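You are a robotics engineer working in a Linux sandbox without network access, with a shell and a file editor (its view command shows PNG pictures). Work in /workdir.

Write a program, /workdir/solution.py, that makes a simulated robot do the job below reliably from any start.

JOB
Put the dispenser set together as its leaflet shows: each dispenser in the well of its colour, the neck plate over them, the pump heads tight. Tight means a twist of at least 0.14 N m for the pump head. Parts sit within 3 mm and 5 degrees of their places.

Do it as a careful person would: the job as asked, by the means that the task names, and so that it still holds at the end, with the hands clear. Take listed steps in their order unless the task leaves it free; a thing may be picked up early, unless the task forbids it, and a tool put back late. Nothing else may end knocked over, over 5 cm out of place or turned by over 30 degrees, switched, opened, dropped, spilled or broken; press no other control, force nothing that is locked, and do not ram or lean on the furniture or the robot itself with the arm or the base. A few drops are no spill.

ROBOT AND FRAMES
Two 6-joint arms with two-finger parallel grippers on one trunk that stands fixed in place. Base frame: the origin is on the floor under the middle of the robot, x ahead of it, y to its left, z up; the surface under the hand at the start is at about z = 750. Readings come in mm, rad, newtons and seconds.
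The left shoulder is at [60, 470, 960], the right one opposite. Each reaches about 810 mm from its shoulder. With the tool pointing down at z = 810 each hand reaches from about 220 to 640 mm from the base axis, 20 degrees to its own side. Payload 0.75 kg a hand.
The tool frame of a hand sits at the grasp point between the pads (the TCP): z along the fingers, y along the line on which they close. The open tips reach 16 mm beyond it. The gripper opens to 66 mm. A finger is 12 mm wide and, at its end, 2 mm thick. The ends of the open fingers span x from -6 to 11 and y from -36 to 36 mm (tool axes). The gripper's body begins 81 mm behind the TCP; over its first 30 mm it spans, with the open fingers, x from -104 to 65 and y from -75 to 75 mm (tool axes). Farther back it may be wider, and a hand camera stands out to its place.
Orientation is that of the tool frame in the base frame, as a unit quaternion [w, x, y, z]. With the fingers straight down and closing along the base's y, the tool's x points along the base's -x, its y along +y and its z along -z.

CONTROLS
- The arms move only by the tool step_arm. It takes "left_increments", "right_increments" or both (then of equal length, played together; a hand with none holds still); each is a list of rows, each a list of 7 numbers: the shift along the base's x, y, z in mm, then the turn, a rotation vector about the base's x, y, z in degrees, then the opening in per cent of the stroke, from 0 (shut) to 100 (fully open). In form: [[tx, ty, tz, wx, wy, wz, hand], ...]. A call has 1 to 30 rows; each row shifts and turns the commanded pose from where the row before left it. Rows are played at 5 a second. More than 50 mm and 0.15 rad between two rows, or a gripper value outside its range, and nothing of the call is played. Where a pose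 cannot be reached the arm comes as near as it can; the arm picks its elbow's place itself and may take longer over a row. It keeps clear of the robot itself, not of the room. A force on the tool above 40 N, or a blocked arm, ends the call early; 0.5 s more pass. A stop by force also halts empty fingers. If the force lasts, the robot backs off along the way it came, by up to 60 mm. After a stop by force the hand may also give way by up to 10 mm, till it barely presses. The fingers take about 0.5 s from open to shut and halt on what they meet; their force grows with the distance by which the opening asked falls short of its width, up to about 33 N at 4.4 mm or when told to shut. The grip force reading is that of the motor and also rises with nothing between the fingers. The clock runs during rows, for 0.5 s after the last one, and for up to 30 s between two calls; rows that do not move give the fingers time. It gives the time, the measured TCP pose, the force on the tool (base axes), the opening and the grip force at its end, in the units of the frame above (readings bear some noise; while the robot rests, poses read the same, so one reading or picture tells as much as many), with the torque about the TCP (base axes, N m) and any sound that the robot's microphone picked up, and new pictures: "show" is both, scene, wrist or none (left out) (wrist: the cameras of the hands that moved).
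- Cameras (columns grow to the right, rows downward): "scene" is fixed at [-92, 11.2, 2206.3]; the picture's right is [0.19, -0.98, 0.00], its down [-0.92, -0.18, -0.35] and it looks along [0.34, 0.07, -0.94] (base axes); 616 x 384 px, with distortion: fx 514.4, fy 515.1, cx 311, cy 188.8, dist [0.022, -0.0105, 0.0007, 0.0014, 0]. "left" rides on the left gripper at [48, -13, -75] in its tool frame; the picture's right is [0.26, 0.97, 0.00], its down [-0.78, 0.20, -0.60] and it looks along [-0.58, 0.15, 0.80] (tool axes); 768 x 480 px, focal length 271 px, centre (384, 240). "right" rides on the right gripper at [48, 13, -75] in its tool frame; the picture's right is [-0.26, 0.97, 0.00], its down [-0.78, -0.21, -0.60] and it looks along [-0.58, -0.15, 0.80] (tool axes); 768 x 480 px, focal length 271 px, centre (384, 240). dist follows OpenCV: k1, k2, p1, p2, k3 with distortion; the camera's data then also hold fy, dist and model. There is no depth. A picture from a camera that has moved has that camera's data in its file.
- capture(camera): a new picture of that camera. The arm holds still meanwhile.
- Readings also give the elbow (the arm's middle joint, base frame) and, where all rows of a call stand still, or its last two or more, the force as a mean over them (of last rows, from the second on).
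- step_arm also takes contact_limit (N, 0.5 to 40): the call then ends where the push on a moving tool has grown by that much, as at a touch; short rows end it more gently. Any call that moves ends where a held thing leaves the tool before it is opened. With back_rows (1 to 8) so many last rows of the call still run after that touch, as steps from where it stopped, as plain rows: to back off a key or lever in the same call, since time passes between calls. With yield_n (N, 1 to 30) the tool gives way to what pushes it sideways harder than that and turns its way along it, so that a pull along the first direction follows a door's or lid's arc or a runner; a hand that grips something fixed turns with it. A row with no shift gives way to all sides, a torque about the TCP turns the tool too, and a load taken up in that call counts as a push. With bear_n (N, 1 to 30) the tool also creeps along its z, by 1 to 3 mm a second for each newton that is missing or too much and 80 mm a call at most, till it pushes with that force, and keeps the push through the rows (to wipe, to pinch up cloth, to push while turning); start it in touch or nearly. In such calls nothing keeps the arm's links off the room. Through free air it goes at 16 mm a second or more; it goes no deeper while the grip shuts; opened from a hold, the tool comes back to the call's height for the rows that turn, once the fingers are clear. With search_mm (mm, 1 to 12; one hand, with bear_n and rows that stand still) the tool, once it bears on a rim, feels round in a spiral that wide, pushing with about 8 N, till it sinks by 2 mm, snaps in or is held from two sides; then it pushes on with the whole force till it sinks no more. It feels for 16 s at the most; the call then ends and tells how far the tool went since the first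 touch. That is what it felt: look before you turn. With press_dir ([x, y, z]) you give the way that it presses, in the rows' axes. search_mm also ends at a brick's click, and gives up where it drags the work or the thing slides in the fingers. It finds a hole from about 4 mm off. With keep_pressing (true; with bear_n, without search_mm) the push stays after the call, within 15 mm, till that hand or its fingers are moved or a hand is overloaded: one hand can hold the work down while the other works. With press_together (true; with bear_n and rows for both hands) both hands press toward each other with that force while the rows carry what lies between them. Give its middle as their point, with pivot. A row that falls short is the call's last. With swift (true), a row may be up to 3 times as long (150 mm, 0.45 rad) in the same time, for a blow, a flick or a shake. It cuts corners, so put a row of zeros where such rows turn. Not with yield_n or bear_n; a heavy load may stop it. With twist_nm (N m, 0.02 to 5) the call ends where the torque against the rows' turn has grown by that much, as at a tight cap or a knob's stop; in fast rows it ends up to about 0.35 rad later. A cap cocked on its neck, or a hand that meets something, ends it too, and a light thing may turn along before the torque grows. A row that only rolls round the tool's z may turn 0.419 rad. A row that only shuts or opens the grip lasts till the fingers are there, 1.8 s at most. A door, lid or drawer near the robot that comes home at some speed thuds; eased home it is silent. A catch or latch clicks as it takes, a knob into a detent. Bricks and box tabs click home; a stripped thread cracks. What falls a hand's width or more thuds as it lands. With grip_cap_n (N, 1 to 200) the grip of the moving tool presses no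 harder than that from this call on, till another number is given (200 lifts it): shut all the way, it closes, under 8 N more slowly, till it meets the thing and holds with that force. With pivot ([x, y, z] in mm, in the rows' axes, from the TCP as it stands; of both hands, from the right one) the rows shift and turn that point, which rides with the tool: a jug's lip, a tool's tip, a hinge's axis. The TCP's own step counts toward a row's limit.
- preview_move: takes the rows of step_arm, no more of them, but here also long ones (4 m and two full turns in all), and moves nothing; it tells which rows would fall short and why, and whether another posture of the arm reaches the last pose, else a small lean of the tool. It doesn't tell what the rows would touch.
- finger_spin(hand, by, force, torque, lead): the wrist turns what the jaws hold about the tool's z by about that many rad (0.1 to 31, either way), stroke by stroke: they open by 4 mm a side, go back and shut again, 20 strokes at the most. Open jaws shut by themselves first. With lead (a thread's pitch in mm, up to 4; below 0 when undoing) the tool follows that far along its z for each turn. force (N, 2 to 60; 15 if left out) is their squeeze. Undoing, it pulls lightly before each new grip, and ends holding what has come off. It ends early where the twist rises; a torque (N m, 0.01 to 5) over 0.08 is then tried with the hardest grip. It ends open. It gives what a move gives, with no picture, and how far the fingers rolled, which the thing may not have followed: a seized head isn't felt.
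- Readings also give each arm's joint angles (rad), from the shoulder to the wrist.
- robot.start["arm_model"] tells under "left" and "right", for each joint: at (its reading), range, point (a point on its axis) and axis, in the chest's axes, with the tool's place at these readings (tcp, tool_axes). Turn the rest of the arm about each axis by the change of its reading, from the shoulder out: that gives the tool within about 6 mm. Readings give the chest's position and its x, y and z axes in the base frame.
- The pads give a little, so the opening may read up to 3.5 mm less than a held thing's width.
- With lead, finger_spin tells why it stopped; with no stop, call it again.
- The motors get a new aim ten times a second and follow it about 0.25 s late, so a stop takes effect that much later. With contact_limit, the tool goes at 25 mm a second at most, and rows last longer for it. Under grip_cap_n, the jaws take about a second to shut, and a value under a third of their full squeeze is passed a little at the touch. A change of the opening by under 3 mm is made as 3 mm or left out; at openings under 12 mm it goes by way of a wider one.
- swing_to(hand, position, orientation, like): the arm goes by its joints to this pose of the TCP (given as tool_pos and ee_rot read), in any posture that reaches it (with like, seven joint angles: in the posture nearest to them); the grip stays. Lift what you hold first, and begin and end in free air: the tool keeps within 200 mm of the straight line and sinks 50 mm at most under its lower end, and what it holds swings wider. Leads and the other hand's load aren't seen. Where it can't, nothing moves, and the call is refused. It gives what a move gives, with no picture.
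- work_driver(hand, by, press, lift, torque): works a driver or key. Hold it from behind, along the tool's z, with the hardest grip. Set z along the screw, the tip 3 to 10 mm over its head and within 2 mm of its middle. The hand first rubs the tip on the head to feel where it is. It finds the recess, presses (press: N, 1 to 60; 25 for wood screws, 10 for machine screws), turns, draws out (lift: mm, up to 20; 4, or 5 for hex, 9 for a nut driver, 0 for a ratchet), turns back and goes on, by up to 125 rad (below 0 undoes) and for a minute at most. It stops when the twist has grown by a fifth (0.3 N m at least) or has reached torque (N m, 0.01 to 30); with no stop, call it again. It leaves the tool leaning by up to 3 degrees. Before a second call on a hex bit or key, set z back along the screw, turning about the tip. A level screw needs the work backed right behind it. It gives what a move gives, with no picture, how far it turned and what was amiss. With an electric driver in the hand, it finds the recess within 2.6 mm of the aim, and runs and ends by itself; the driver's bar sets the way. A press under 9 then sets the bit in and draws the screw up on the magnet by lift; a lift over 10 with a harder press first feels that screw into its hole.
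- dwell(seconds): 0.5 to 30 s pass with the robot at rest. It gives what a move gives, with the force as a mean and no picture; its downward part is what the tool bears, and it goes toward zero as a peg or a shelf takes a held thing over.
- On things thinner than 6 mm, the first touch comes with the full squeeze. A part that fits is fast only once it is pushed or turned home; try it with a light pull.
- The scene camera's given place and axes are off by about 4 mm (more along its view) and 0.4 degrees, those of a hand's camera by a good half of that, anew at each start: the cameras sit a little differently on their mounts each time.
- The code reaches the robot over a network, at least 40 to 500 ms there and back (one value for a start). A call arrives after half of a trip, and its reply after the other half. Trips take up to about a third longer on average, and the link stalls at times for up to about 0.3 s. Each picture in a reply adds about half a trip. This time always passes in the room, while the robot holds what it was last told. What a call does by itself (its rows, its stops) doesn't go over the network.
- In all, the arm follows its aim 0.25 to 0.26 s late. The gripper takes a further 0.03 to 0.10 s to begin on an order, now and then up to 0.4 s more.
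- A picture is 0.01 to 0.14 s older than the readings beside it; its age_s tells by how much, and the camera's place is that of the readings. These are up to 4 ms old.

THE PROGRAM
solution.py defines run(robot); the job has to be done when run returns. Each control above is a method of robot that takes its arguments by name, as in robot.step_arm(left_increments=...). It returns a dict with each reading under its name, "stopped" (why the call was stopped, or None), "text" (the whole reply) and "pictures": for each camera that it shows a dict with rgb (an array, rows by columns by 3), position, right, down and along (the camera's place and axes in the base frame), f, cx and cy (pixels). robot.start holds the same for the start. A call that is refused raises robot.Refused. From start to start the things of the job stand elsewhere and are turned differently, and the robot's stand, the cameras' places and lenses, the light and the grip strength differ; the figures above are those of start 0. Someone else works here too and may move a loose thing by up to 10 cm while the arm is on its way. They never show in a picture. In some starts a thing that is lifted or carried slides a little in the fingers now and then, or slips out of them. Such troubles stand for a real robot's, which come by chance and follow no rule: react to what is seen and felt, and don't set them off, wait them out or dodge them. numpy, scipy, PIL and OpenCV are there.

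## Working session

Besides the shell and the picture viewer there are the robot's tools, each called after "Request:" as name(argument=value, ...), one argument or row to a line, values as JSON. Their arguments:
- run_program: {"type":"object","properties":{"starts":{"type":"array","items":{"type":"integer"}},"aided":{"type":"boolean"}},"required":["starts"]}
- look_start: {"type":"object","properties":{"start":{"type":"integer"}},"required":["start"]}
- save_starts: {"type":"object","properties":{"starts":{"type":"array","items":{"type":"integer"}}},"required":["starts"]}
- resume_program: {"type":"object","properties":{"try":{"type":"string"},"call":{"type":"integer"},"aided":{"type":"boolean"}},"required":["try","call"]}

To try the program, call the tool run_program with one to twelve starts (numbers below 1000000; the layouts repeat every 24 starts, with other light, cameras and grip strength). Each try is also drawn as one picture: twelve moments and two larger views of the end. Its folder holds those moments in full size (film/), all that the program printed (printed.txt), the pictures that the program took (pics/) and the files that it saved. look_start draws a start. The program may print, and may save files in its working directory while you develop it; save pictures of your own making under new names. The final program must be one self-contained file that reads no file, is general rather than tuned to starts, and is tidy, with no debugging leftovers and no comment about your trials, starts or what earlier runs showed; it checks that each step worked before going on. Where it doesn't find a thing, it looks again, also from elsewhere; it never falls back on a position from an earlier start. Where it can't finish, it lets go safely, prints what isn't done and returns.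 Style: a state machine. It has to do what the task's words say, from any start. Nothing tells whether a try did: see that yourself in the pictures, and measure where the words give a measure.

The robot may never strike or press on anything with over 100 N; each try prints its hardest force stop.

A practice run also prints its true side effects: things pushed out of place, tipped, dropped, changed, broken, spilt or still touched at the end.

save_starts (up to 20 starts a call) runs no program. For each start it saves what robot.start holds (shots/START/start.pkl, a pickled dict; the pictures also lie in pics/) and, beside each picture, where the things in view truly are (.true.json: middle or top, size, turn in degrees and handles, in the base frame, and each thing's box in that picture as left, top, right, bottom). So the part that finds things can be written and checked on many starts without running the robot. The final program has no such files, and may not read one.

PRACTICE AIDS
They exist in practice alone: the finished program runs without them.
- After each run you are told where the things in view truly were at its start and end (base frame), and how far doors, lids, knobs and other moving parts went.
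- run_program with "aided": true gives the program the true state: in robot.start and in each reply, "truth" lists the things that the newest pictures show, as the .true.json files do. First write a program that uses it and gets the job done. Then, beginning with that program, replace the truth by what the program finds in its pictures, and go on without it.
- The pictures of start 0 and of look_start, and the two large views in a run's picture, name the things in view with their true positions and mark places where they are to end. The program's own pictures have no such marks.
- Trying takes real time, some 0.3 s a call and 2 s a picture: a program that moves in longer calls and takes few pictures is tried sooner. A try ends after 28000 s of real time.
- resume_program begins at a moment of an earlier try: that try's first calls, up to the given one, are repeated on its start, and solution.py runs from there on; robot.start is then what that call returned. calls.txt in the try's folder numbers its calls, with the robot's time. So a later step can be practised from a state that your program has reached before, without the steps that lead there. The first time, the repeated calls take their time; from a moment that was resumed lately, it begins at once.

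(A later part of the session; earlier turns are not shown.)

```bash
cd /workdir && cat src/j_eyes.py src/g_fit.py
```

```text
# ------------------------------------------------------------ looking round


class Eyes:
    """Takes the hand cameras to where they see well, and keeps the room up to date."""

    def __init__(self, arms, room, calibration):
        self.arms, self.room, self.calibration = arms, room, calibration
        self.cloud = None

    def visit(self, arm, tools, merits, margin=30.0):
        """A view from the best of the tool poses that the arm gets to, as a list of one or none."""
        order = np.argsort(-merits)[:150]
        postures = inverse(arm.side, tools[order])
        free = self.room.arm_space(arm.side, postures, arm.balls(), arm.obstacles()) > margin
        for posture in postures[free][:4]:
            route = arm.route(posture)
            if route:
                arm.follow(route)
                return [arm.look()]
        return []

    def tour(self, targets, origin, near, far):
        """Views from unlike postures of targets on the table's left half, and of their mirror images."""
        views, weights = [], np.array([2, 2, 2, 1, 1.5, 0.7])
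        for arm in self.arms:
            arm.other.park()
            taken = [arm.joints * weights]
            for x, y in targets:
                tools = arm.outlooks(np.r_[origin[:2] + (x, y * SIGN[arm.side]), TABLE_Z + 10], near, far)[0][:150]
                distances = cdist(inverse(arm.side, tools) * weights, taken)
                views += self.visit(arm, tools, distances.min(1) - 0.25 * distances[:, -1])
                taken.append(arm.joints * weights)
        return views

    def examine(self, arm, points, bodies, eyes=(), count=1, margin=30.0):
        """Close views of the points, from directions unlike those of the given eyes and of each other."""
        target, eyes, views = points.mean(0), list(eyes), []
        for _ in range(count):
            tools, spots = arm.outlooks(target, 150, 380, lowest=20 * DEG, count=3000)
            hidden = np.any([body.hides(points, spots[:, None], 1.0)
                             for body in [PLATFORM, *bodies, *arm.other.bodies()]], 0).mean(1)
            sight = target + np.multiply.outer(np.linspace(0.2, 1, 16), spots - target)
            merits = (-3 * hidden - 2 * (self.room.terrain.distance(sight).min(0) < 1)
                      - norm(spots - target, axis=1) / 200 - 0.1 * norm(inverse(arm.side, tools) - arm.joints, axis=1))
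            if eyes:
                merits += 2 * np.min([np.sin(angle(spots - target, eye - target)) for eye in eyes], 0).clip(0, 0.8)
            views += self.visit(arm, tools, merits, margin)
            eyes += [view.eye for view in views]
        return views

    def calibrate(self, views):
        for view in views:
            self.calibration.add(view, TABLE_Z + 5)
        self.calibration.solve(TABLE_Z + 5)
        for view in views:
            view.locate(self.calibration)

    def survey(self, start):
        """Calibrates the arms from high up, finds the board and maps what stands round it."""
        room = self.room
        views = start + self.tour([(330, 230), (500, 230), (520, 60), (400, 0), (330, 60), (420, 150)],
                                  40 * Y, 330, 450)
        self.calibrate(views)
        if self.calibration.doubt > 2:
            raise Setback("the pictures do not fit together")
        self.find([room.board], views)
        triples = self.look_beyond_board()
        close = self.tour_board(mapped_from=triples)
        self.calibrate(close + [triple[1] for triple in triples])
        return views + close + [triple[1] for triple in triples]

    def look_beyond_board(self):
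        """Triples of views, a short step apart, of the board's surroundings."""
        shots = {"right": [((0, -360, 20), -300, X), ((150, -150, 100), -190, Y)],
                 "left": [((150, 60, 100), 110, Y), ((170, 370, 140), 330, Y), ((-20, 440, 20), 380, -X)]}
        board, triples = self.room.board.place, []
        for arm in self.arms[::-1]:
            arm.other.park()
            for target, y, across in shots[arm.side]:
                eye = np.array([290, board[1] + y, TABLE_Z + 380])
                ray = board + target - eye
                tool = pose(eye, frame(ray, np.cross(ray, across)) @ frame([0, -0.55, 1], Y).T) @ inv(arm.mount)
                triples.append([view for x, y in ((-22, 28), (0, 0), (28, 22))
                                for view in self.visit(arm, shifted(tool, [[x, y * SIGN[arm.side], 0]]), np.ones(1), 0)])
        return [triple for triple in triples if len(triple) == 3]

    def tour_board(self, mapped_from=()):
        if mapped_from:
            self.cloud = np.vstack([Terrain.stereo(middle, [a, b]) for a, middle, b in mapped_from])
            self.room.terrain.build(self.cloud, self.room.board, [])
        return self.tour([(-70, 40), (-70, 200), (-30, 290), (60, 270), (130, 150), (60, 30), (0, 160)],
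                         self.room.board.place, 220, 340)

    def allowed(self, points):
        """Where a part may be: near the board, and inside nothing else."""
        room = self.room
        if room.board.pose is None:
            return np.ones(len(points), bool)
        free = [body.distance(points) > 2 for body in [PLATFORM, *room.known()] if not isinstance(body, Bottle)]
        return (np.all(free, 0) & (abs(apply(inv(room.board.pose), points))[:, :2] < (430, 280)).all(1)
                & (room.terrain.distance(points + 25 * Z) > 0) & (PLATFORM.distance(points + 50 * Z) > 15))

    def nearer_arm(self, part):
        return min(self.arms, key=lambda arm: stretch(arm.side, part.place))

    def look_at(self, part, arm=None, count=2):
        arm = arm or self.nearer_arm(part)
        arm.other.park()
        return self.examine(arm, apply(part.pose, part.balls[::12, :3]), self.room.known(part), count=count)

    def find(self, parts, views):
        """Searches the views for those of the like parts that are missing, adding close views in case of doubt."""
        room, missing = self.room, [part for part in parts if part.pose is None]
        for attempt in itertools.takewhile(lambda _: missing, itertools.count()):
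            finds, placed = search(missing[0], views, room.known(), self.allowed, room.niches(missing[0])), []
            for merit, twin in finds:
                if missing and merit > SURE and all(norm(twin.place - part.place) > 24 for part in room.known() if part in parts):
                    placed.append(missing.pop())
                    placed[-1].pose = twin.pose
            if not placed:
                if attempt >= 2 or not finds or self.cloud is None:
                    raise Setback(f"a {missing[0].name} was not found")
                views += self.look_at(finds[0][1], count=3)

    def refit(self, part, views, play):
        """Fits a part near its pose, which it keeps if it is not there; gives the quality.

        The caddy is fitted together with what it holds, and stays level.
        """
        room, poses, shape = self.room, [part.pose], part
        if part is room.caddy:
            shape, play = room.assembly(), play * [1, 1, 0.2, 0.05, 0.05, 0.7]
        elif room.on_neck(part):
            seat = room.seat(part)
            poses += [seat, backed(seat, 5)] + [seat @ pose(7.5 * Z, rot(10 * DEG * axis)) for axis in ring(1, 0, count=6)[:, :3]]
        elif part in room.pieces and room.caddy.pose is not None and norm(gap(room.seat(part), part.pose)[:2]) < 10:
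            poses.append(room.seat(part))
        others = room.known(*shape.parts) if part is room.caddy else room.known(part)
        quality, where = best_fit(shape, poses, nearest(views, shape, others), others, play)
        if quality > FAIR and part is room.caddy:
            room.move_assembly(where)
        elif quality > FAIR:
            part.pose = where
            if part in room.bottles and room.sits(part):
                part.pose = room.seat(part)
        return quality

    def take_stock(self, views):
        """Finds every part: where it last was, else anywhere."""
        room = self.room
        self.refit(room.board, views, freedom(5, 1.5, 1, 0.2))
        for part in room.known(room.board):
            if self.refit(part, views, freedom(4, 4)) < FAIR:
                views += self.look_at(part)
                if self.refit(part, views[-2:], freedom(6, 5)) < FAIR:
                    part.pose = None
        for bottle in room.bottles:
            self.find([bottle], views)
        if room.caddy.pose is None:
            self.find([room.caddy], views)
            self.read_labels(views)
        self.find([room.plate], views)
        self.find(room.pumps, views)
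        self.cloud = room.terrain.build(self.cloud, room.board, room.known())
        room.surveyed, room.unsure = True, False

    def read_labels(self, views):
        """Tells each bottle its well, by the colours of the caddy's labels."""
        caddy, readings = self.room.caddy, []
        for where in (caddy.pose, caddy.pose @ pose(axes=spin(2, np.pi))):
            points = apply(where, np.vstack([lattice(x + np.arange(-18, 19, 6), [-30.5], (-2, 10)) for x in WELLS]))
            total, count = np.zeros((3, 3)), np.full((3, 1), 2.0)
            for view in nearest(views, caddy, [], 20):
                if unit(view.eye - caddy.place) @ where[:3, 1] < -0.3:
                    seen = view.sees(points, self.room.known(caddy)).reshape(3, -1, 1)
                    tints = view.pick(np.dstack([view.tint(colour) for colour in COLOURS]), view.project(points))
                    total += (tints.reshape(3, -1, 3) * seen).sum(1)
                    count += seen.sum(1)
            readings += [(np.sort((total / count)[order, range(3)])[1:].prod(), order, where)
                         for order in itertools.permutations(range(3))]
        merit, order, caddy.pose = max(readings, key=lambda reading: reading[0])
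        self.label_merit = merit, order  # DEV
        if merit < 0.05:
            caddy.pose = None
            raise Setback("the caddy's labels could not be read")
        for bottle, index in zip(self.room.bottles, order):
            bottle.well = WELLS[index]

    def keep_track(self, views, *needed):
        """Refits the needed parts and what else the views show well; a part that has left its place is a setback."""
        room = self.room
        for part in room.known(room.board, *[arm.load for arm in self.arms]):
            shape = room.assembly() if part is room.caddy else Group([part], part.pose)
            points, others = apply(part.pose, shape.balls[::5, :3]), room.known(*shape.parts)
            good = [view for view in views
                    if view.sees(points, others).mean() > 0.5 and norm(view.eye - part.place) < 380]
            if part in needed or (len(good) >= 2 and part in [room.caddy, *room.loose()]):
                if self.refit(part, views, freedom(3, 3, 1.5, 1.5)) < (FAIR if part in needed else POOR):
                    raise Setback(f"the {part.name} is not where it was")

    def confirm(self, part, view):
        """A part that the view should show has to be there."""
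        others = self.room.known(part)
        if view.sees(apply(part.pose, part.balls[::5, :3]), others).mean() > 0.4:
            if fit(part.at(part.pose), [view], others, freedom(2, 2, 1, 1)) < POOR:
                raise Setback(f"the {part.name} has been moved")

    def measure_hold(self, arm, views):
        """Finds how the load lies in the fingers, between which it may have slid and swung."""
        part, tool = arm.load, arm.tool
        if not arm.holding():
            raise Setback(f"the {part.name} slipped out of the fingers")
        part.pose = tool @ arm.hold
        pad, (x, y, z) = apply(tool, [3.5, 0, 8]), tool[:3, :3].T
        poses = [pose(pad + slide, rot(swing * DEG * y)) @ pose(-pad) @ part.pose
                 for slide in (0 * x, -10 * Z, 10 * x, -10 * x) for swing in (0, 12, -12, 25, -25, 40, -40)]
        play = np.vstack([np.c_[[3 * x, 3 * z], np.zeros((2, 3))], freedom(1, 1),
                          5 * DEG * np.r_[np.cross(y, part.place - pad), y]])
        quality, where = best_fit(part, poses, views, self.room.known(part), play)
        if quality < 0.9 * FAIR:
            raise Setback(f"the {part.name} does not lie in the fingers as it should")
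        part.pose, arm.hold = where, inv(tool) @ where

    def sight_seat(self, part, goal, views):
        """The seat nearest to the goal as the views show it, shifted with the necks that it goes over."""
        room, offsets = self.room, []
        self.keep_track(views, room.caddy)
        seat = room.seat(part.at(goal))
        for bottle in [] if isinstance(part, Bottle) else room.bottles:
            neck = Neck().at(bottle.pose)
            if (part.at(seat).distance(apply(neck.pose, 40 * Z)[None])[0] < 9
                    and fit(neck, views, room.known(bottle), freedom(0.8, 0.1, 0.5)) > GOOD):
                offsets.append(apply(neck.pose, Neck.TIP * Z) - apply(room.seat(bottle), Neck.TIP * Z))
        return shifted(seat, np.sum(offsets, 0) / (len(offsets) + 0.3))

    def inspect(self, arm, *parts):
        views = self.look_at(parts[0], arm)
        self.keep_track(views, *parts)
        return views


# ------------------------------------------------- fitting shapes to edges

# Shares of an outline that lie on edges if a part is not there, if it may be, and if it surely is.
POOR, FAIR, GOOD = 0.4, 0.5, 0.63


class Evidence:
    """The edges that pictures show near a part's outline.

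    Each visible outline sample has a row in: offsets and weights of the edges
    across it (pixels, 0 to 1), and slopes of its place with the part's motion.
    """

    def __init__(self, part, views, bodies, reach):
        self.views, self.counts = [], []
        steps = np.arange(-reach - 2, reach + 2.1, 0.5)
        points, slopes, profiles = [np.zeros((0, 3))], [np.zeros((0, 3))], [np.zeros((0, len(steps), 3))]
        for view in views:
            spots, ways = part.outline(view.eye)
            seen = view.sees(spots, bodies) & ~part.hides(spots, view.eye, -0.2)
            spots, ways = spots[seen], ways[seen]
            pixels = view.project(spots)
            along = view.project(spots + ways) - pixels
            keep = norm(along, axis=1) > 0.3
            if keep.sum() < 5:
                continue
            spots, pixels, along = spots[keep], pixels[keep], unit(along[keep])
            across = along[:, ::-1] * [1, -1]
            combs = pixels[:, None] + steps[:, None] * across[:, None]
            profiles.append(view.pick(view.rgb, combs + np.multiply.outer([-1, 0, 1], along[:, None])).mean(0))
            slopes.append(np.sum((view.project(spots[:, None] + np.eye(3)) - pixels[:, None]) * across[:, None], 2))
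            points.append(spots)
            self.views.append(view)
            self.counts.append(len(spots))
        self.points, slopes = np.vstack(points), np.vstack(slopes)
        self.slopes = np.c_[slopes, np.cross(self.points - part.place, slopes)]
        profiles = np.vstack(profiles)
        strength = norm(profiles[:, 3:] - profiles[:, :-3], axis=2)
        before, at, after = strength[:, :-2], strength[:, 1:-1], strength[:, 2:]
        faint = 4 + 0.08 * profiles[:, 2:-3].mean(2)
        weights = np.where((at > before) & (at >= after), at ** 2 / (at ** 2 + faint ** 2), 0)
        offsets = steps[2:-3] + 0.25 + 0.25 * (after - before) / np.maximum(2 * at - before - after, 1e-3)
        order = np.argsort(-weights, axis=1)[:, :1 + reach // 2]
        self.weights, self.offsets = (np.take_along_axis(a, order, 1) for a in (weights, offsets))
        self.reach = reach

    def agreement(self, moves, width):
        """The share of the outline that lies on edges after each move of the part."""
        ticks = np.arange(-4 * self.reach, 4 * self.reach + 1, dtype=np.float32) / 4
        table = np.zeros((len(self.points), len(ticks)), np.float32)
        for weight, offset in zip(np.float32(self.weights.T), np.float32(self.offsets.T)):
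            table = np.maximum(table, weight[:, None] * (1 - ((ticks - offset[:, None]) / (2 * width)) ** 2))
        table[:, [0, -1]] = 0
        columns = np.clip(np.float32(4 * moves) @ np.float32(self.slopes.T) + len(ticks) / 2, 0, len(ticks) - 1)
        return table.take(columns.astype(np.int32) + len(ticks) * np.arange(len(table))).sum(1) / (len(table) + 5)

    def pulls(self, move, width):
        """Each sample's distance from its likeliest edge after a move, and the trust in that."""
        misses = self.offsets - (self.slopes @ move)[:, None]
        trust = self.weights * np.exp(-0.5 * (misses / width) ** 2)
        return misses[np.arange(len(misses)), trust.argmax(1)], trust.max(1)


def freedom(shift, turn, lift=None, lean=None):
    """How far a part may be off, as rows of moves in base axes."""
    return np.diag([shift, shift, lift or shift, *np.array([lean or turn, lean or turn, turn]) * DEG])


def fit(part, views, bodies, play, rounds=(2.0, 1.0)):
    """Moves the part to where its outline meets the edges; gives the share that does."""
    random, start = np.random.default_rng(0), part.pose
    for width in rounds:
        evidence = Evidence(part, views, bodies, int(6 * width))
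        moves = random.normal(size=(500, len(play))) @ play * (width / rounds[0]) ** 1.5
        moves[0] = 0
        for blur in (1, 1, 0.7, 0.5):
            best = moves[np.argsort(-evidence.agreement(moves, width * blur), kind="stable")[:16]]
            moves = np.vstack([best, np.repeat(best[:8], 25, 0)
                               + random.normal(0, 0.17, (200, 16)) @ (best - best.mean(0))])
        part.pose = nudged(part.pose, best[0])
    prior = np.linalg.inv(play.T @ play + freedom(0.2, 0.2) ** 2)
    for width in (1.0, 0.7):
        evidence, move = Evidence(part, views, bodies, 3), np.zeros(6)
        for _ in range(5):
            miss, trust = evidence.pulls(move, width)
            weighted = evidence.slopes.T * trust
            move += np.linalg.solve(weighted @ evidence.slopes + prior,
                                    weighted @ miss - prior @ (gap(start, part.pose) + move))
        part.pose = nudged(part.pose, move)
    return evidence.agreement(move[None], 0.7)[0]


def best_fit(part, poses, views, bodies, play):
    """The quality and pose of the first good fit from the poses, else of the best one."""
    best = 0, part.pose
    for start in poses:
        twin = part.at(start)
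        best = max(best, (fit(twin, views, bodies, play), twin.pose), key=lambda item: item[0])
        if best[0] > GOOD:
            break
    return best
```

```bash
cd /workdir && cat src/k_plan.py src/l_job.py
```

```text
# ---------------------------------------------------------------- planning

Move = collections.namedtuple("Move", "merit arm part hold width opening origin goal seating",
                              defaults=[False])

RUN_UP = 8.0  # the drop over which a part is brought into line
UPRIGHT_REACH = 568.0  # how far from its shoulder a hand works well pointing straight down


class Planner:
    """Chooses arms, holds and goals that are in reach and leave the most room."""

    def __init__(self, arms, room):
        self.arms, self.room = arms, room
        self.random = np.random.default_rng(0)
        self.margin = 3.0

    def clearance(self, side, stations, openings, bodies):
        """The room for the hand at all stations of each candidate, or less than none out of reach."""
        least = np.full(len(openings), 30.0)
        for tools, opening in itertools.product(stations, np.unique(openings)):
            live = (least > 0) & (openings == opening)
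            least[live] = np.minimum(least[live], self.room.arm_space(
                side, inverse(side, tools[live]), hand_balls(opening), bodies, grazing=True))
        return least

    def shortlist(self, side, stations, costs, count):
        """Indices of candidates in reach, the cheaper ones more likely, with their merits."""
        joints = inverse(side, np.array(stations))
        ease = leeway(joints).min(0)
        merits = 30 * np.minimum(ease, 0.25) - 3 * (abs(joints[0, :, 3]) - 1.3).clip(0) - costs
        order = np.argsort(-merits + self.random.normal(0, 4, len(ease)))
        order = order[ease[order] > 0.07][:count]
        return order, merits[order]

    def reward(self, space):
        return np.where(space > self.margin, np.interp(space, (0, 3, 7, 20), (-10, 0, 10, 15)), -np.inf)

    def grasps(self, arm, part, exact, bodies):
        """Holds by which the arm can take the part: merits, holds, widths and openings."""
        holds, widths, costs = part.grips(self.random, 6000, exact)
        tools = part.pose @ inv(holds)
        costs = costs + 1e3 * (tools[:, 2, 2] > -0.3)
        order, merits = self.shortlist(arm.side, [tools, backed(tools, APPROACH), shifted(tools, 45 * Z)], costs, 300)
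        holds, widths, tools = holds[order], widths[order], tools[order]
        spare = self.random.choice((9.0, 14.0, 20.0), len(order))
        openings = np.minimum(widths + spare, FULL_OPENING)
        stations = [backed(tools, distance) for distance in (0, 15, 32, APPROACH)]
        merits += self.reward(self.clearance(arm.side, stations, openings, bodies)) + 0.4 * (openings - widths)
        for width in np.unique(widths):
            balls = hand_balls(width)
            pinched = np.min([part.distance(apply(t, balls[:, :3])) - 2 * balls[:, 3].clip(0, 4)
                              for t in stations[:2]], (0, 2)) < -0.5
            merits[pinched & (widths == width)] = -np.inf
        good = merits > -100
        return merits[good], holds[good], widths[good], openings[good]

    def best_move(self, arm, part, grasps, goals, bonus, rise, bodies):
        """The best pairing of a grasp with a goal, or None."""
        merits, holds, widths, openings = grasps
        grasp, goal = np.indices((len(holds), len(goals))).reshape(2, -1)
        tools = goals[goal] @ inv(holds[grasp])
        stations = np.array([tools, backed(tools, 20), backed(tools, APPROACH),
                             shifted(tools, rise / 2 * Z), shifted(tools, rise * Z)])
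        order, merits = self.shortlist(arm.side, stations[::2], -merits[grasp] - bonus[goal], 200)
        merits += self.reward(np.minimum(
            self.clearance(arm.side, stations[:3, order], (widths[grasp[order]] + RELEASE).clip(0, FULL_OPENING), bodies),
            self.clearance(arm.side, stations[3:, order], widths[grasp[order]], bodies)))
        if not np.any(merits > -np.inf):
            return None
        i, j = grasp[order[merits.argmax()]], goal[order[merits.argmax()]]
        return Move(merits.max(), arm, part, holds[i], widths[i], openings[i], part.pose, goals[j])

    def carry(self, part, goals, bonus, rise, exact, start=None):
        """The best way for either arm to bring a part, from its pose or the one given, to a goal."""
        bodies, moves = self.room.known(part), []
        holders = [arm for arm in self.arms if arm.load is part and start is None]
        for arm in holders or self.arms:
            if holders:
                grasps = np.zeros(1), arm.hold[None], *np.full((2, 1), arm.opening)
            else:
                grasps = self.grasps(arm, part if start is None else part.at(start), exact, bodies)
            moves.append(self.best_move(arm, part, grasps, goals, bonus, rise, bodies))
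        return best_of(moves)

    def to_seat(self, part, start=None):
        seats = self.room.seats(part)
        for other in self.room.pumps if isinstance(part, Pump) else []:
            if other is not part:
                seats = seats[norm(seats[:, :3, 3] - other.place, axis=1) > 30]
        move = self.carry(part, seats, np.zeros(len(seats)), part.STOPS[0] + RUN_UP, True, start)
        return move and move._replace(seating=True)

    def on_board(self, part, axes, rim, count):
        """Random poses of a part resting on the board with the given axes, turned any way."""
        board = self.room.board
        turned = pose(axes=spin(2, self.random.uniform(-np.pi, np.pi, count)) @ axes, place=np.zeros((count, 3)))
        points = apply(turned, part.corners)
        limit = board.extent[:2] - rim
        low, high = -limit - points[..., :2].min(1), limit - points[..., :2].max(1)
        places = np.c_[low + (high - low) * self.random.random((count, 2)), -points[..., 2].min(1)]
        return board.pose @ shifted(turned, places)

    def aside(self, part, onward):
        """A move to a free spot on the board; if onward, one from where the part can go to its seat."""
        room, axes = self.room, np.eye(3)
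        if isinstance(part, Pump):
            axes = spin(1, -np.pi / 2) @ spin(2, -heading(part.pose[2]))
        spots = self.on_board(part, axes, 25 if isinstance(part, Pump) else 10, 1500)
        space = room.space(shifted(spots, 3 * Z), part.balls[::3], room.known(part), grazing=True)
        far = np.min([stretch(side, spots[:, :3, 3]) for side in SIDES], 0)
        bonus = 0.5 * space.clip(0, 50) - 0.1 * (far - 520).clip(0) - 1e3 * (space < 12)
        order = np.argsort(-bonus)[:min(120, np.sum(bonus > -100))]
        spots, bonus = spots[order], bonus[order]
        for _ in range(4):
            move = self.carry(part, spots, bonus, 30, False)
            if not move or not onward or self.to_seat(part, move.goal):
                return move
            bonus -= 20 * (norm(spots[:, :3, 3] - move.goal[:3, 3], axis=1) < 30)
        return None

    def overreach(self, caddies):
        """By how much the farthest well lies beyond the reach of an upright hand."""
        wells = apply(caddies, lattice(WELLS, [0], [0]))
        return np.min([stretch(side, wells) for side in SIDES], 0).max(-1) - UPRIGHT_REACH

    def slides(self):
        """Poses of the caddy with all wells in reach, the handiest first, and their merits."""
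        room, caddy = self.room, self.room.caddy
        goals = self.on_board(caddy, np.eye(3), 6, 40000)
        goals = goals[self.overreach(goals) < -8]
        wells = apply(goals, lattice(WELLS, [0], [100]))
        bonus = (-0.08 * norm(wells - apply(caddy.pose, lattice(WELLS, [0], [100])), axis=2).max(1)
                 - 0.2 * self.overreach(goals).clip(-25) + 0.1 * room.terrain.distance(wells).min(1).clip(0, 130)
                 - 0.1 * np.max([stretch(side, wells) for side in SIDES], (0, 2)).clip(690))
        order = np.argsort(-bonus)[:150]
        return goals[order], bonus[order]

    def swept(self, goal):
        """The caddy's poses on its way to a goal."""
        start = self.room.caddy.pose
        return np.array([nudged(start, share * gap(start, goal)) for share in np.linspace(0.1, 1, 10)])

    def slide(self):
        """A move that draws the set over the board into reach."""
        room, (goals, bonus) = self.room, self.slides()
        others = room.known(*room.assembly())
        space = np.array([room.space(shifted(self.swept(goal), 5 * Z), room.caddy.balls, others, grazing=True)
                          for goal in goals]).reshape(-1, 10)
        free = (space > np.linspace(-2, 12, 10)).all(1)
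        return self.carry(room.caddy, goals[free], (bonus + 0.2 * space[:, -1].clip(0, 45))[free], 0, True)

    def with_load(self, move):
        """The move again, else one aside, for the part as it now lies in the fingers; or None."""
        for self.margin in (3.0, 0.5):
            again = (self.to_seat(move.part) if move.seating
                     else self.carry(move.part, move.goal[None], np.zeros(1), 30, False))
            if again:
                return again
        return self.aside(move.part, False)

    def screwing_grasp(self, arm, pump):
        """The upright tool pose round a collar, clear of the nozzle, that leaves the longest stroke."""
        turns = heading(pump.pose[:3, 0]) + np.add.outer((0, 180), (-20, -10, 0, 10, 20)).ravel() * DEG
        collar = apply(pump.pose, 16 * Z) if self.room.sits(pump) else apply(self.room.seat(pump), 22 * Z)
        tools = pose(collar + 9 * Z, spin(2, turns) @ DOWN)
        rolls = inverse(arm.side, tools)[:, 5]
        return tools[np.argmin(np.where(rolls > LOWEST[5] + 0.12, rolls, np.inf))]

    def burdens(self, part):
        """The loose pieces that lie on or over a part."""
        def over(other):
            points = apply(other.pose, other.balls[:, :3])
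            return any(part.distance(points - drop * Z).min() < min(part.distance(points).min() - 1, 1)
                       for drop in (3, 7, 12, 18, 24, 30))

        return [other for other in self.room.loose() if other.place[2] > part.place[2] and over(other)]

    def neighbours(self, part, poses):
        """The other loose pieces close to a part at any of the poses, the closest first."""
        points = apply(poses, part.balls[:, :3])
        near = {other: other.distance(points).min() for other in self.room.loose() if other is not part}
        return sorted((other for other in near if near[other] < 60), key=near.get)

    def options(self):
        """Moves that bring the job on, from the most direct to those that only make room."""
        room = self.room
        loose = room.loose()
        due = [part for part in loose if type(part) is type(loose[0])]
        if all(isinstance(part, Pump) for part in loose) and self.overreach(room.caddy.pose) > 0:
            yield self.slide()
            for goal in self.slides()[0][:1]:
                for other in self.neighbours(room.caddy, self.swept(goal)):
                    yield self.aside(other, False)
            return
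        if isinstance(due[0], Bottle):
            side = min(SIDES, key=lambda side: sum(stretch(side, part.place) for part in due))
            due.sort(key=lambda part: -stretch(side, room.seat(part)[:3, 3]))
        free = [part for part in due if not self.burdens(part)]
        if isinstance(due[0], Pump):
            yield best_of(map(self.to_seat, free))
        for part in free:
            yield self.to_seat(part) or self.aside(part, True)
        for part in due:
            for other in self.burdens(part) or self.neighbours(part, part.pose):
                yield self.aside(other, False)

    def next_move(self):
        for self.margin in (3.0, 3.0, 0.5):
            for move in filter(None, self.options()):
                return move
        raise Setback("no part can be moved safely")


def best_of(moves):
    return max(filter(None, moves), key=lambda move: move.merit, default=None)


# ------------------------------------------------------- the state machine

State = enum.Enum("State", "SURVEY CHOOSE PICK LIFT CARRY LOWER RELEASE SLIDE SETTLE SCREW CHECK "
                           "RECOVER LOOK_AGAIN PUT_BACK GIVE_UP END")

TIGHT_TWIST, LASTING_TWIST = 0.2, 0.16  # N m over the twist of turning freely
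MOST_SETBACKS, MOST_STATES, MOST_ATTEMPTS = 14, 220, 3


class Job:
    """Each state is a method that does one step, checks it and names the next state."""

    def __init__(self, robot):
        self.robot, self.room, calibration = robot, Room(), Calibration()
        self.arms = [Arm(robot, side, calibration, self.room) for side in SIDES]
        self.arms[0].other, self.arms[1].other = self.arms[::-1]
        self.eyes = Eyes(self.arms, self.room, calibration)
        self.planner = Planner(self.arms, self.room)
        self.move = self.taken_at = self.pump = None
        self.tight, self.setbacks, self.attempts = set(), 0, 0

    def run(self, state=State.SURVEY):
        for count in itertools.count():
            if state is State.END:
                return
            if count > MOST_STATES or self.setbacks > MOST_SETBACKS:
                state = State.GIVE_UP
            try:
                state = getattr(self, state.name.lower())()
            except (Setback, self.robot.Refused) as trouble:
                print(f"{state.name}: {trouble}")
                self.setbacks += 3 if state in (State.SURVEY, State.LOOK_AGAIN) else 1
                state = State.END if state is State.GIVE_UP else State.RECOVER

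    def glance(self):
        return [arm.look() for arm in self.arms]

    def survey(self):
        self.eyes.take_stock(self.eyes.survey(self.glance()))
        return State.CHOOSE

    def choose(self):
        room = self.room
        if any(arm.load for arm in self.arms):
            return State.LIFT if self.attempts < MOST_ATTEMPTS else State.PUT_BACK
        for self.pump in room.pumps:
            if room.on_neck(self.pump) and self.pump not in self.tight:
                find_nozzle(self.pump, self.eyes.inspect(self.screwer(), self.pump), room.known(self.pump))
                return State.SCREW if room.sits(self.pump) else State.SETTLE
        if not room.loose():
            return State.CHECK
        self.move, self.attempts = self.planner.next_move(), 0
        return State.PICK

    def pick(self):
        move, arm, part = self.move, self.move.arm, self.move.part
        views = self.eyes.inspect(arm, part)
        if norm(part.place - move.origin[:3, 3]) > 4:
            return State.CHOOSE
        arm.asked_opening = move.opening
        arm.travel(backed(part.pose @ inv(move.hold), APPROACH))
        view = arm.look()
        self.eyes.confirm(part, view)
        self.eyes.keep_track(views + [view], part)
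        if arm.glide(part.pose @ inv(move.hold)) > 5:
            raise Setback(f"the hand did not get to the {part.name}")
        arm.take(part, move.width)
        self.taken_at = arm.tool
        return State.SLIDE if part is self.room.caddy else State.LIFT

    def lift(self):
        arm = self.move.arm
        self.attempts += 1
        arm.lift()
        self.eyes.measure_hold(arm, [arm.look()])
        move = self.planner.with_load(self.move)
        self.move = move or self.move
        return State.CARRY if move else State.PUT_BACK

    def over_goal(self, rise):
        return shifted(self.move.goal, rise * Z) @ inv(self.move.arm.hold)

    def stops(self):
        return self.move.part.STOPS if self.move.seating else (15.0,)

    def carry(self):
        """Brings the load over its goal, and the other hand's camera to where it sees it go down."""
        arm, part, stops = self.move.arm, self.move.part, self.stops()
        arm.other.park()
        arm.travel(self.over_goal(stops[0] + RUN_UP))
        arm.claims = [self.over_goal(0), backed(self.over_goal(0), APPROACH)]
        low = self.over_goal(stops[-1])
        sights = apply(low @ arm.hold, part.balls[abs(part.balls[:, 2] - part.TIP) < 20][::3, :3])
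        self.eyes.examine(arm.other, sights, self.room.known(part) + arm_bodies(arm.side, low, arm.opening),
                          [(low @ arm.mount)[:3, 3]], margin=45)
        return State.LOWER

    def lower(self):
        arm, part = self.move.arm, self.move.part
        for rise in self.stops():
            for _ in range(3):
                if arm.glide(self.over_goal(rise + RUN_UP), tolerance=2) > 8:
                    raise Setback(f"the {part.name} met something over its place")
                views = self.glance()
                self.eyes.measure_hold(arm, views)
                if self.move.seating:
                    self.move = self.move._replace(goal=self.eyes.sight_seat(part, self.move.goal, views))
                if norm(arm.miss(self.over_goal(rise + RUN_UP))[0]) < 4:
                    break
            arm.glide(self.over_goal(rise), tolerance=0.9)
        if arm.glide(self.over_goal(2.5 if self.move.seating else 1.5), stride=8, tolerance=1.4) > 10:
            raise Setback(f"the {part.name} did not go down into its place")
        return State.RELEASE

    def release(self):
        """Lets go; a pump head whose collar has caught on the neck's rim is first shoved to and fro."""
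        room, arm, part = self.room, self.move.arm, self.move.part
        if room.on_neck(part):
            arm.grip(Pump.COLLAR + 6)
            arm.load = None
            for _ in range(3):
                if self.eyes.refit(part, self.glance(), freedom(2, 3, 4)) and room.sits(part):
                    break
                arm.jiggle(Pump.COLLAR)
            arm.grip(Pump.COLLAR + RELEASE)
        arm.let_go()
        views = self.glance()
        if self.eyes.refit(part, views, freedom(4, 4)):
            self.eyes.keep_track(views)
        else:
            self.eyes.inspect(arm, part)
        return State.CHOOSE

    def slide(self):
        arm, caddy = self.move.arm, self.room.caddy
        arm.load = None
        left = arm.glide(shifted(self.move.goal, Z) @ inv(arm.hold), stride=10, tolerance=3)
        self.room.move_assembly(shifted(arm.tool @ arm.hold, -Z))
        arm.let_go()
        self.eyes.inspect(arm, caddy)
        if left > 8:
            raise Setback("the set did not slide all the way")
        return State.CHOOSE

    def screwer(self):
        return min(self.arms, key=lambda arm: stretch(arm.side, self.pump.place))

    def straddle_collar(self):
        arm = self.screwer()
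        tool = self.planner.screwing_grasp(arm, self.pump)
        arm.asked_opening = Pump.COLLAR + 13
        arm.travel(backed(tool, 45))
        self.eyes.confirm(self.pump, arm.look())
        if arm.glide(tool, tolerance=0.9) > 5:
            raise Setback("the hand did not get to the pump head's collar")
        return arm

    def settle(self):
        arm = self.straddle_collar()
        arm.grip(Pump.COLLAR + 6)
        arm.jiggle(Pump.COLLAR)
        arm.let_go()
        self.setbacks += 0.5
        return State.CHOOSE

    def screw(self):
        pump, twists = self.pump, []
        for _ in range(7):
            arm, extra = self.straddle_collar(), np.zeros(1)
            arm.take(pump, Pump.COLLAR)
            while pump not in self.tight and arm.joints[5] < HIGHEST[5] - 0.22:
                twists.append(arm.roll(min(0.36 if extra[-1] < 0.08 else 0.12, HIGHEST[5] - 0.12 - arm.joints[5])))
                extra = twists[-3:] - np.clip(np.median(twists[:8]), 0, 0.06)
                if extra[-1] > TIGHT_TWIST or (len(extra) == 3 and extra.min() > LASTING_TWIST):
                    self.tight.add(pump)
            arm.roll(-0.02)
            arm.let_go()
            if pump in self.tight:
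                return State.CHOOSE
        raise Setback("the pump head did not get tight")

    def check(self):
        for arm in self.arms:
            self.eyes.keep_track(self.eyes.inspect(arm, self.room.plate), self.room.caddy)
        if self.undone():
            self.tight = set(filter(self.room.sits, self.tight))
            raise Setback("; ".join(self.undone()))
        for arm in self.arms:
            arm.park()
        print("The dispenser set is put together.")
        return State.END

    def recover(self):
        """Brings the hands clear; a part that is being carried stays in the fingers."""
        for arm in self.arms:
            arm.claims = []
            if arm.holding() and arm.load not in self.room.assembly():
                arm.withdraw()
            elif arm.asked_opening < FULL_OPENING:
                arm.let_go()
        return State.SURVEY if self.eyes.cloud is None else State.LOOK_AGAIN

    def look_again(self):
        self.room.unsure = True
        for arm in self.arms:
            arm.withdraw()
        self.eyes.take_stock(self.eyes.tour_board())
        return State.CHOOSE

    def put_back(self):
        arm = self.move.arm
        arm.other.park()
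        arm.travel(shifted(self.taken_at, 30 * Z))
        arm.glide(self.taken_at, stride=6, tolerance=1.5)
        arm.let_go()
        self.setbacks += 1
        return State.LOOK_AGAIN

    def undone(self):
        return ([f"a {part.name} is not in its place" for part in self.room.pieces if not self.room.sits(part)]
                + ["a pump head is not tight" for pump in self.room.pumps if pump not in self.tight])

    def give_up(self):
        print("Not done: " + "; ".join(self.undone() or ["the last check"]))
        if any(arm.holding() for arm in self.arms):
            self.put_back()
        for arm in self.arms:
            if arm.asked_opening < FULL_OPENING:
                arm.let_go()
            arm.park()
        return State.END


def run(robot):
    Job(robot).run()
```

```bash
cd /workdir && cat dev/wrap.py tmp/lib2.py; cat src/g_find.py
```

```text
# ======== DEV wrapper: logs, snapshots
import pickle, time, traceback, os, sys
np.set_printoptions(precision=1, suppress=True, linewidth=220)
class D: f=None; calls=0; truth={}; job=None; views=[]; servo=[]; n=0; off=np.zeros(3); t0=time.time(); sim=0; crops=[]
def log(*a):
    D.f = D.f or open('log.txt','w'); D.f.write(' '.join(map(str,a))+'\n'); D.f.flush()
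print = lambda *a: log('PRINT',*a)
NAME={'work board':'work board','caddy':'dispenser caddy','teal dispenser':'shampoo dispenser','orange dispenser':'shower gel dispenser','purple dispenser':'body lotion dispenser','neck plate':'neck plate','pump head':'pump head'}
def terr(p):
    c=apply(p.pose,[4.5,0,0] if p.name=='pump head' else [0,0,27] if p.name=='work board' else [0,0,0])-D.off
    L=D.truth.get(NAME.get(p.name))
    if not L: return ''
    t=min(L,key=lambda t:norm(c-t['centre'])); return f"err{c-t['centre']} tilt {angle(p.pose[:3,2],Z)/DEG:.1f}/{t['tilt']} z{t['centre'][2]}"
class Bot:
    def __init__(s,r): s.r=r; s.start=r.start; s.Refused=r.Refused
    def __getstate__(s): return {}
    def seen(s,r):
        D.calls+=1; D.sim=r.get('time_s',D.sim); by={}
        for t in r.get('truth') or []: by.setdefault(t['name'],[]).append(t)
        D.truth.update(by)
        if r.get('stopped') or any(not l.startswith(('left_','right_','chest','time','taken','left joints','right joints','hardest','stops so')) for l in r['text'].strip().split('\n')): log('  STOP',D.calls,r.get('stopped'),' | '.join(l for l in r['text'].split('\n') if not l.startswith(('left_','right_','chest','time','left joints','right joints','hardest','stops so')))[:400])
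        for k in r:
            if 'sound' in k or 'heard' in k: log('  SOUND',D.calls,k,r[k])
        return r
    def step_arm(s,**k): return s.seen(s.r.step_arm(**k))
    def capture(s,**k): return s.seen(s.r.capture(**k))
def hook(cls,name,after=None,before=None):
    f=getattr(cls,name)
    def g(self,*a,**k):
        c=before(self,*a,**k) if before else None
        r=f(self,*a,**k)
        if after: after(self,r,c,*a,**k)
        return r
    setattr(cls,name,g)
def crop(v,p,txt):
    im=(255*(v.rgb[...,::-1]/255.)**.6).astype('u1'); c=v.project(p.place); k=float(np.clip(norm(v.eye-p.place)*100/(norm(p.extent)*v.f),.5,3))
    if p.name=='neck': c=v.project(apply(p.pose,58*Z)); k=norm(v.eye-apply(p.pose,58*Z))*4/v.f
    im=cv2.warpAffine(im,np.float32([[k,0,130-k*c[0]],[0,k,110-k*c[1]]]),(260,220))
    P,_=p.outline(v.eye); P=P[v.sees(P,D.job.room.known(*[q for q in D.job.room.parts if q.name==p.name]))&~p.hides(P,v.eye,-.2)]
    for u in (v.project(P)-c)*k+[130,110]: cv2.circle(im,tuple(np.round(u).clip(-999,999).astype(int).tolist()),0,(0,255,0),-1)
    if p.name=='pump head': cv2.circle(im,tuple(np.round((v.project(apply(p.pose,[24,0,43]))-c)*k+[130,110]).clip(-999,999).astype(int).tolist()),4,(0,0,255),-1)
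    cv2.putText(im,txt,(2,12),0,.4,(0,0,255)); return im
def flush():
    for i in range(0,len(D.crops),30):
        L=D.crops[i:i+30]; L=L+[L[0]*0]*(-len(L)%6); cv2.imwrite(f'fits{i//30}.jpg',np.vstack([np.hstack(L[j:j+6]) for j in range(0,len(L),6)]))
    pickle.dump(D.servo,open('servo.pkl','wb'))
def enter(name):
    def b(job):
        log(f'== {name} call {D.calls} sim {D.sim} real {time.time()-D.t0:.0f} cpu {time.process_time():.0f}')
        if name!='survey':
            cal=job.eyes.calibration; keep=cal.views,cal.features,cal.links,job.room.terrain.field; cal.views,cal.features,cal.links,job.room.terrain.field=[],[],[],None
            pickle.dump((name,job,D.off,D.calls),open(f'snap{D.calls}.pkl','wb')); cal.views,cal.features,cal.links,job.room.terrain.field=keep
    return b
for st in State:
    if st.name!='END': hook(Job,st.name.lower(),before=enter(st.name.lower()))
_fit=fit
def fit(part,views,*a,**k):
    p0=part.pose; q=_fit(part,views,*a,**k); who=sys._getframe(1).f_code.co_name
    if who=='best_fit': who=sys._getframe(2).f_code.co_name
    if who!='search':
        g=gap(p0,part.pose); main=who!='refit' or (D.job.move and D.job.move.part.name==part.name and D.job.move.part.pose is not None and norm(D.job.move.part.place-part.place)<30)
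        if main or q<.58 or size(g)>2.5: log(f'   fit {who} {part.name} n{len(views)} q{q:.2f} d{g[:3]}{g[3:]/DEG}',terr(part))
        if main or q<.55: D.crops+=[crop(v,part,f'{D.calls} {who} {q:.2f}') for v in views[:2]]
    return q
def lm(m):
    if not m: return 'None'
    a,b=m.origin@inv(m.hold),m.goal@inv(m.hold)
    return f'{m.arm.side} {m.part.name} merit {m.merit:.0f} w{m.width:.0f}/{m.opening:.0f} from {m.origin[:3,3]} tilt {angle(a[:3,2],-Z)/DEG:.0f} to {m.goal[:3,3]} tilt {angle(b[:3,2],-Z)/DEG:.0f} at {inv(m.hold)[:3,3]}'
hook(Planner,'next_move',lambda s,r,c: log('  plan',s.margin,lm(r)))
hook(Planner,'with_load',lambda s,r,c,*a: log('  replan',s.margin,lm(r)))
hook(Arm,'glide',lambda s,r,c,t,**k: log(f'   glide {s.side[0]} {c[2]:.0f}mm to {t[:3,3]} calls {D.calls-c[0]} left {r:.1f} dF {s.force-c[1]} o{s.opening:.1f} #{D.calls}'),lambda s,t,**k:(D.calls,s.force,size(gap(s.tool,t))))
hook(Arm,'play',lambda s,r,c,*a,**k: D.servo.append((D.calls,s.side,(a[0][-1],s.lead),s.read,s.force,s.torque,s.opening,s.load and s.load.name,sys._getframe(2).f_code.co_name)))
hook(Arm,'roll',lambda s,r,c,t: D.f.write(f' {r*100:.0f}'))
def stock(s,r,c,views):
    if 'dispenser caddy' in D.truth and not D.off.any(): D.off=s.room.caddy.place-D.truth['dispenser caddy'][0]['centre']
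    log('  stock doubt',round(s.calibration.doubt,2),'off',D.off,getattr(s,'label_merit',0))
    for p in s.room.known(): log('   ',p.name,p.place,terr(p))
def dump(s,views):
    if os.path.exists('/workdir/tmp/DUMP'):
        V=[copy.copy(v) for v in views]
        for v in V: v.rgb=cv2.imencode('.png',v.rgb)[1]; v.clear=cv2.imencode('.png',v.clear)[1]
        pickle.dump((V,s.cloud,[p.pose for p in s.room.parts]),open(f'stock{D.calls}.pkl','wb'))
hook(Eyes,'take_stock',stock,dump)
_v=Arm.view
def _view(s,p):
    v=_v(s,p); v.call=D.calls; return v
Arm.view=_view
import types
_m=types.ModuleType('sol'); sys.modules['sol']=_m
for _k,_c in list(globals().items()):
    if isinstance(_c,type) and _c.__module__==Job.__module__ and _c is not Job: _c.__module__='sol'; setattr(_m,_k,_c)
Job.__module__=Move.__module__='sol'; _m.Job=Job; _m.Move=Move
def restore(path,bot=None):
    name,job,D.off,D.calls=pickle.load(open(path,'rb')); job.robot=bot
    for a in job.arms: a.robot=bot; a.__dict__.setdefault('lead',np.eye(6)[1]); a.__dict__.setdefault('goal',a.read)
    job.room.terrain.build(job.eyes.cloud,job.room.board,[]); D.job=job
    return name,job
def run(robot):
    bot=Bot(robot)
    try:
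        if robot.start['time_s']>1:
            name,job=restore(open('/workdir/tmp/RESUME').read().strip(),bot); job.run(State[name.upper()])
        else:
            D.job=Job(bot); D.job.run()
    except Exception: log(traceback.format_exc())
    log(f'== END call {D.calls} sim {D.sim} real {time.time()-D.t0:.0f} cpu {time.process_time():.0f}'); flush()
import glob,sys
for m in sorted(glob.glob('/workdir/src/*.py'))+['/workdir/dev/wrap.py']: exec(compile(open(m).read(),m,'exec'))
del print
D.f=sys.stdout
sys.path.insert(0,'/workdir/tmp')
from mont import mont
def snaps(run): return sorted(glob.glob(f'/workdir/runs/{run}*/snap*.pkl'),key=lambda f:int(f.split('snap')[1][:-4]))
def stockviews(f):
    V,cloud,P=pickle.load(open(f,'rb'))
    for v in V: v.rgb=cv2.imdecode(v.rgb,-1); v.clear=cv2.imdecode(v.clear,-1)
    return V,cloud,P
import json
def load(run,call):
    f=[s for s in snaps(run) if int(s.split('snap')[1][:-4])<=call][-1]
    return restore(f)[1]
def pics(run,a,b,job):
    d=glob.glob(f'/workdir/runs/{run}*')[0]; S=pickle.load(open(d+'/servo.pkl','rb')); V=[]; cal=job.eyes.calibration
    C=[int(l.split()[0]) for l in open(d+'/calls.txt') if 'capture' in l]
    Fs=sorted([f[:-4] for f in glob.glob(d+'/pics/*.png') if '/000_' not in f and 'scene' not in f],key=lambda f:int(f.split('/')[-1].split('_')[0]))
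    for c,f in zip(C[::-1],Fs[::-1]):
        if a<=c<=b:
            sd=f.split('_')[-1]
            p=json.load(open(f+'.json')); p['rgb']=cv2.imread(f+'.png')[...,::-1].copy()
            me,ot=[[s for s in S if s[0]<=c and (s[1]==sd)==k][-1:] for k in (True,False)]
            if not me or not ot: continue
            me,ot=me[0],ot[0]
            V.append(View(sd,p,me[3],me[6],arm_bodies(ot[1],cal.true_tool(ot[1],ot[3]),ot[6]),cal)); V[-1].call=c
    return V[::-1]
def show(V,parts,cols=6,scale=1): mont([crop(v,p,f'{v.call}') for p in parts for v in V],'/workdir/tmp/m.jpg',cols,scale)
def full(V,cols=2,scale=.8): mont([(255*(v.rgb[...,::-1]/255.)**.7).astype('u1') for v in V],'/workdir/tmp/m.jpg',cols,scale)
# ----------------------------------------------------------- finding parts

SURE = 0.78  # the merit from which a find counts


class Hull:
    """For each point over the table, the share of the pictures that show a tint there."""

    CORNER, CELL, SHAPE = np.array([160.0, -500.0, TABLE_Z]), 4.0, (156, 270, 48)

    def __init__(self, views, tint, bodies):
        total, count = np.zeros((2, *self.SHAPE[::-1]), np.float32)
        for view in views:
            cover = np.where(view.clear > 0, 0, 1e4).astype(np.float32)
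            skins = [apply(body.pose, skin(solid, 30)[:, :3]) for body in bodies for solid in body.solids]
            for points in sorted(skins, key=lambda p: p[:, 2].max()):
                if points[:, 2].max() > TABLE_Z + 22:
                    shadow = cv2.convexHull(view.project(points).astype(np.int32))
                    cv2.fillConvexPoly(cover, shadow, points[:, 2].max())
            image = np.dstack([view.tint(tint), np.where(view.clear > 0, 1e4 - cover, 0)])
            lens = np.array([[view.f, 0, view.centre[0]], [0, view.f, view.centre[1]], [0, 0, 1]])
            for level in range(self.SHAPE[2]):
                corner = self.CORNER + self.CELL * level * Z
                plane = lens @ view.camera[:3, :3].T @ np.c_[self.CELL * X, self.CELL * Y, corner - view.eye]
                flat = cv2.warpPerspective(image, plane, self.SHAPE[:2], flags=cv2.WARP_INVERSE_MAP)
                seen = 1e4 - flat[..., 1] < corner[2]
                total[level] += seen * flat[..., 0]
                count[level] += seen
        self.share = np.pad((total / (count + 1)).T[1:-1, 1:-1, 1:-1], 1)

    def at(self, points):
        cells = np.clip((points - self.CORNER) / self.CELL + 0.5, 0, np.array(self.SHAPE) - 1).astype(int)
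        return self.share[cells[..., 0], cells[..., 1], cells[..., 2]]

    def draw(self, count, random, allowed, width):
        """Random points, mostly where the tint stands out from surroundings of the given width."""
        excess = self.share - 0.8 * ndimage.uniform_filter(self.share, (int(width / self.CELL),) * 2 + (1,))
        cells = np.nonzero(excess >= 0.4 * excess.max())
        points = self.CORNER + self.CELL * np.transpose(cells)
        odds = excess[cells].astype(float) ** 4 * allowed(points) + 1e-12
        return random.choice(points, count, p=odds / odds.sum())


def guesses(part, hulls, allowed, random):
    """Poses of a resting part at which its marks match the pictures, the best first."""
    def score(poses):
        lowest = apply(poses, part.corners[::3])[..., 2].min(-1) - TABLE_Z
        lean = np.arccos(abs(poses[..., 2, :3]).max(-1).clip(0, 1)) * (not isinstance(part, Pump))
        return likeness(part, hulls, poses) - 0.01 * abs(lowest - lowest.clip(-2, 12)).clip(0, 15) - 0.3 * lean

    count, (tint, _, points) = 30000, part.marks[0]
    turn, roll, odd = random.uniform(-np.pi, np.pi, (3, count))
    tip = np.choose(np.arange(count) % 4, [0, np.pi / 2, np.pi / 2, odd] if part.extent[2] > part.extent[0]
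                    else [0, 0, 0, odd / 6])
    level = np.array([0, 0, 1]) if isinstance(part, Board) else np.ones(3)
    axes = spin(2, turn) @ spin(1, tip * level[0]) @ spin(2, roll * (not isinstance(part, Bottle)))
    places = hulls[tint].draw(count, random, allowed, 5 * np.median(part.extent))
    poses = pose(places, axes) @ pose(-random.choice(points[:, :3], count))
    if isinstance(part, Board):
        poses[:, 2, 3] = TABLE_Z + 8
    poses = distinct(poses[np.argsort(-score(poses))[:6000]], 15, 25 * DEG, 100)
    for scale in np.geomspace(1, 0.15, 12):
        steps = random.normal(size=(len(poses), 24, 6)) * random.uniform(0, scale, (len(poses), 24, 6))
        steps[:, 0] = 0
        radii = np.sqrt(np.sum(part.extent ** 2) - part.extent ** 2)
        turns = rot((steps[..., 3:] * level * 16 / radii).reshape(-1, 3)).reshape(-1, 24, 3, 3)
        tries = poses[:, None] @ pose(steps[..., :3] * (part.extent / 2.5).clip(8, 30) * [1, 1, level[0]], turns)
        poses = tries[np.arange(len(tries)), score(tries).argmax(1)]
    scores = score(poses) * allowed(poses[:, :3, 3])
    return distinct(poses[np.argsort(-scores)[:np.sum(scores > 0.22)]], 14, 30 * DEG, 12)


def likeness(part, hulls, poses):
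    return sum(weight * hulls[tint].at(apply(poses, points[:, :3])).mean(-1) for tint, weight, points in part.marks)


def distinct(poses, shift, turn, count):
    """The first poses that differ in place or in the way of their z and x."""
    kept = []
    while len(poses) and len(kept) < count:
        kept.append(poses[0])
        poses = poses[(norm(poses[:, :3, 3] - poses[0, :3, 3], axis=1) > shift)
                      | (angle(poses[:, :3, 2], poses[0, :3, 2]) > turn)]
    return np.array(kept)


def nearest(views, part, bodies, count=8):
    """The views that show the most of a part."""
    points = apply(part.pose, part.balls[::5, :3])
    sizes = np.array([view.sees(points, bodies).mean() / norm(view.eye - part.place) for view in views])
    return [views[i] for i in np.argsort(-sizes)[:count] if sizes[i] > 0.2 * sizes.max()]


def find_nozzle(pump, views, bodies):
    """Rolls a pump head that fits otherwise to where both flanks of its nozzle lie on edges."""
    rolls = pump.pose @ pose(axes=spin(2, np.arange(0, 360, 2) * DEG))
    points = apply(rolls, lattice(np.arange(11, 23, 1.5), [0], [43]))
    trunk = Body(pump.solids[:-1], pump.pose)
    total, count = np.zeros((2, len(rolls)))
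    for view in views:
        along = rolls[:, None, :3, 0]
        across = unit(np.cross(along, points - view.eye))
        half = 2.4 * abs(across @ rolls[:, :3, 1:3]).sum(-1, keepdims=True)
        pixel = 1.5 * norm(view.eye - pump.place) / view.f
        flanks = np.array([points - half * across, points + half * across])
        sharp, rough = (norm(np.subtract(*[np.log(view.sample(flanks + step * way)[0] + 8) for step in (pixel, -pixel)]),
                             axis=-1) for way in (across, along))
        seen = view.sees(points.reshape(-1, 3), [trunk, *bodies]).reshape(points.shape[:2])
        total += (np.sqrt((sharp - 2 * rough).clip(0, 0.5)) * seen).sum(-1).min(0)
        count += seen.sum(1)
    pump.pose = rolls[ndimage.gaussian_filter1d(total / (count + 6), 1.5, mode="wrap").argmax()]


def search(part, views, bodies, allowed, niches):
    """Twins of the part wherever the pictures seem to show it, with their merits, the best first.

    Niches are poses at which much of it would be hidden.
    """
    hulls = {tint: Hull(views, tint, bodies) for tint in {mark[0] for mark in part.marks}}

    def appraise(guess, chosen, least=0.0):
        twin = part.at(guess)
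        quality = fit(twin, chosen, bodies, freedom(4, 250 / max(part.extent)))
        if quality > 0.35:
            if isinstance(part, Pump):
                find_nozzle(twin, chosen, bodies)
            quality = fit(twin, chosen, bodies, freedom(3, 150 / max(part.extent)))
        twin.q, twin.s = quality, likeness(part, hulls, twin.pose)  # DEV
        return quality + 0.5 * max(likeness(part, hulls, twin.pose), least) - 0.3 * (quality < FAIR), twin

    finds = [appraise(niche, nearest(views, part.at(niche), bodies), 0.55) for niche in niches]
    for guess in guesses(part, hulls, allowed, np.random.default_rng(len(views))):
        chosen = nearest(views, part.at(guess), bodies)
        finds += [appraise(guess @ move, chosen) for move in part.ALIKE]
        if any(merit > 1.05 for merit, _ in finds) and not isinstance(part, Pump):
            break
    return sorted(finds, key=lambda find: -find[0])
```

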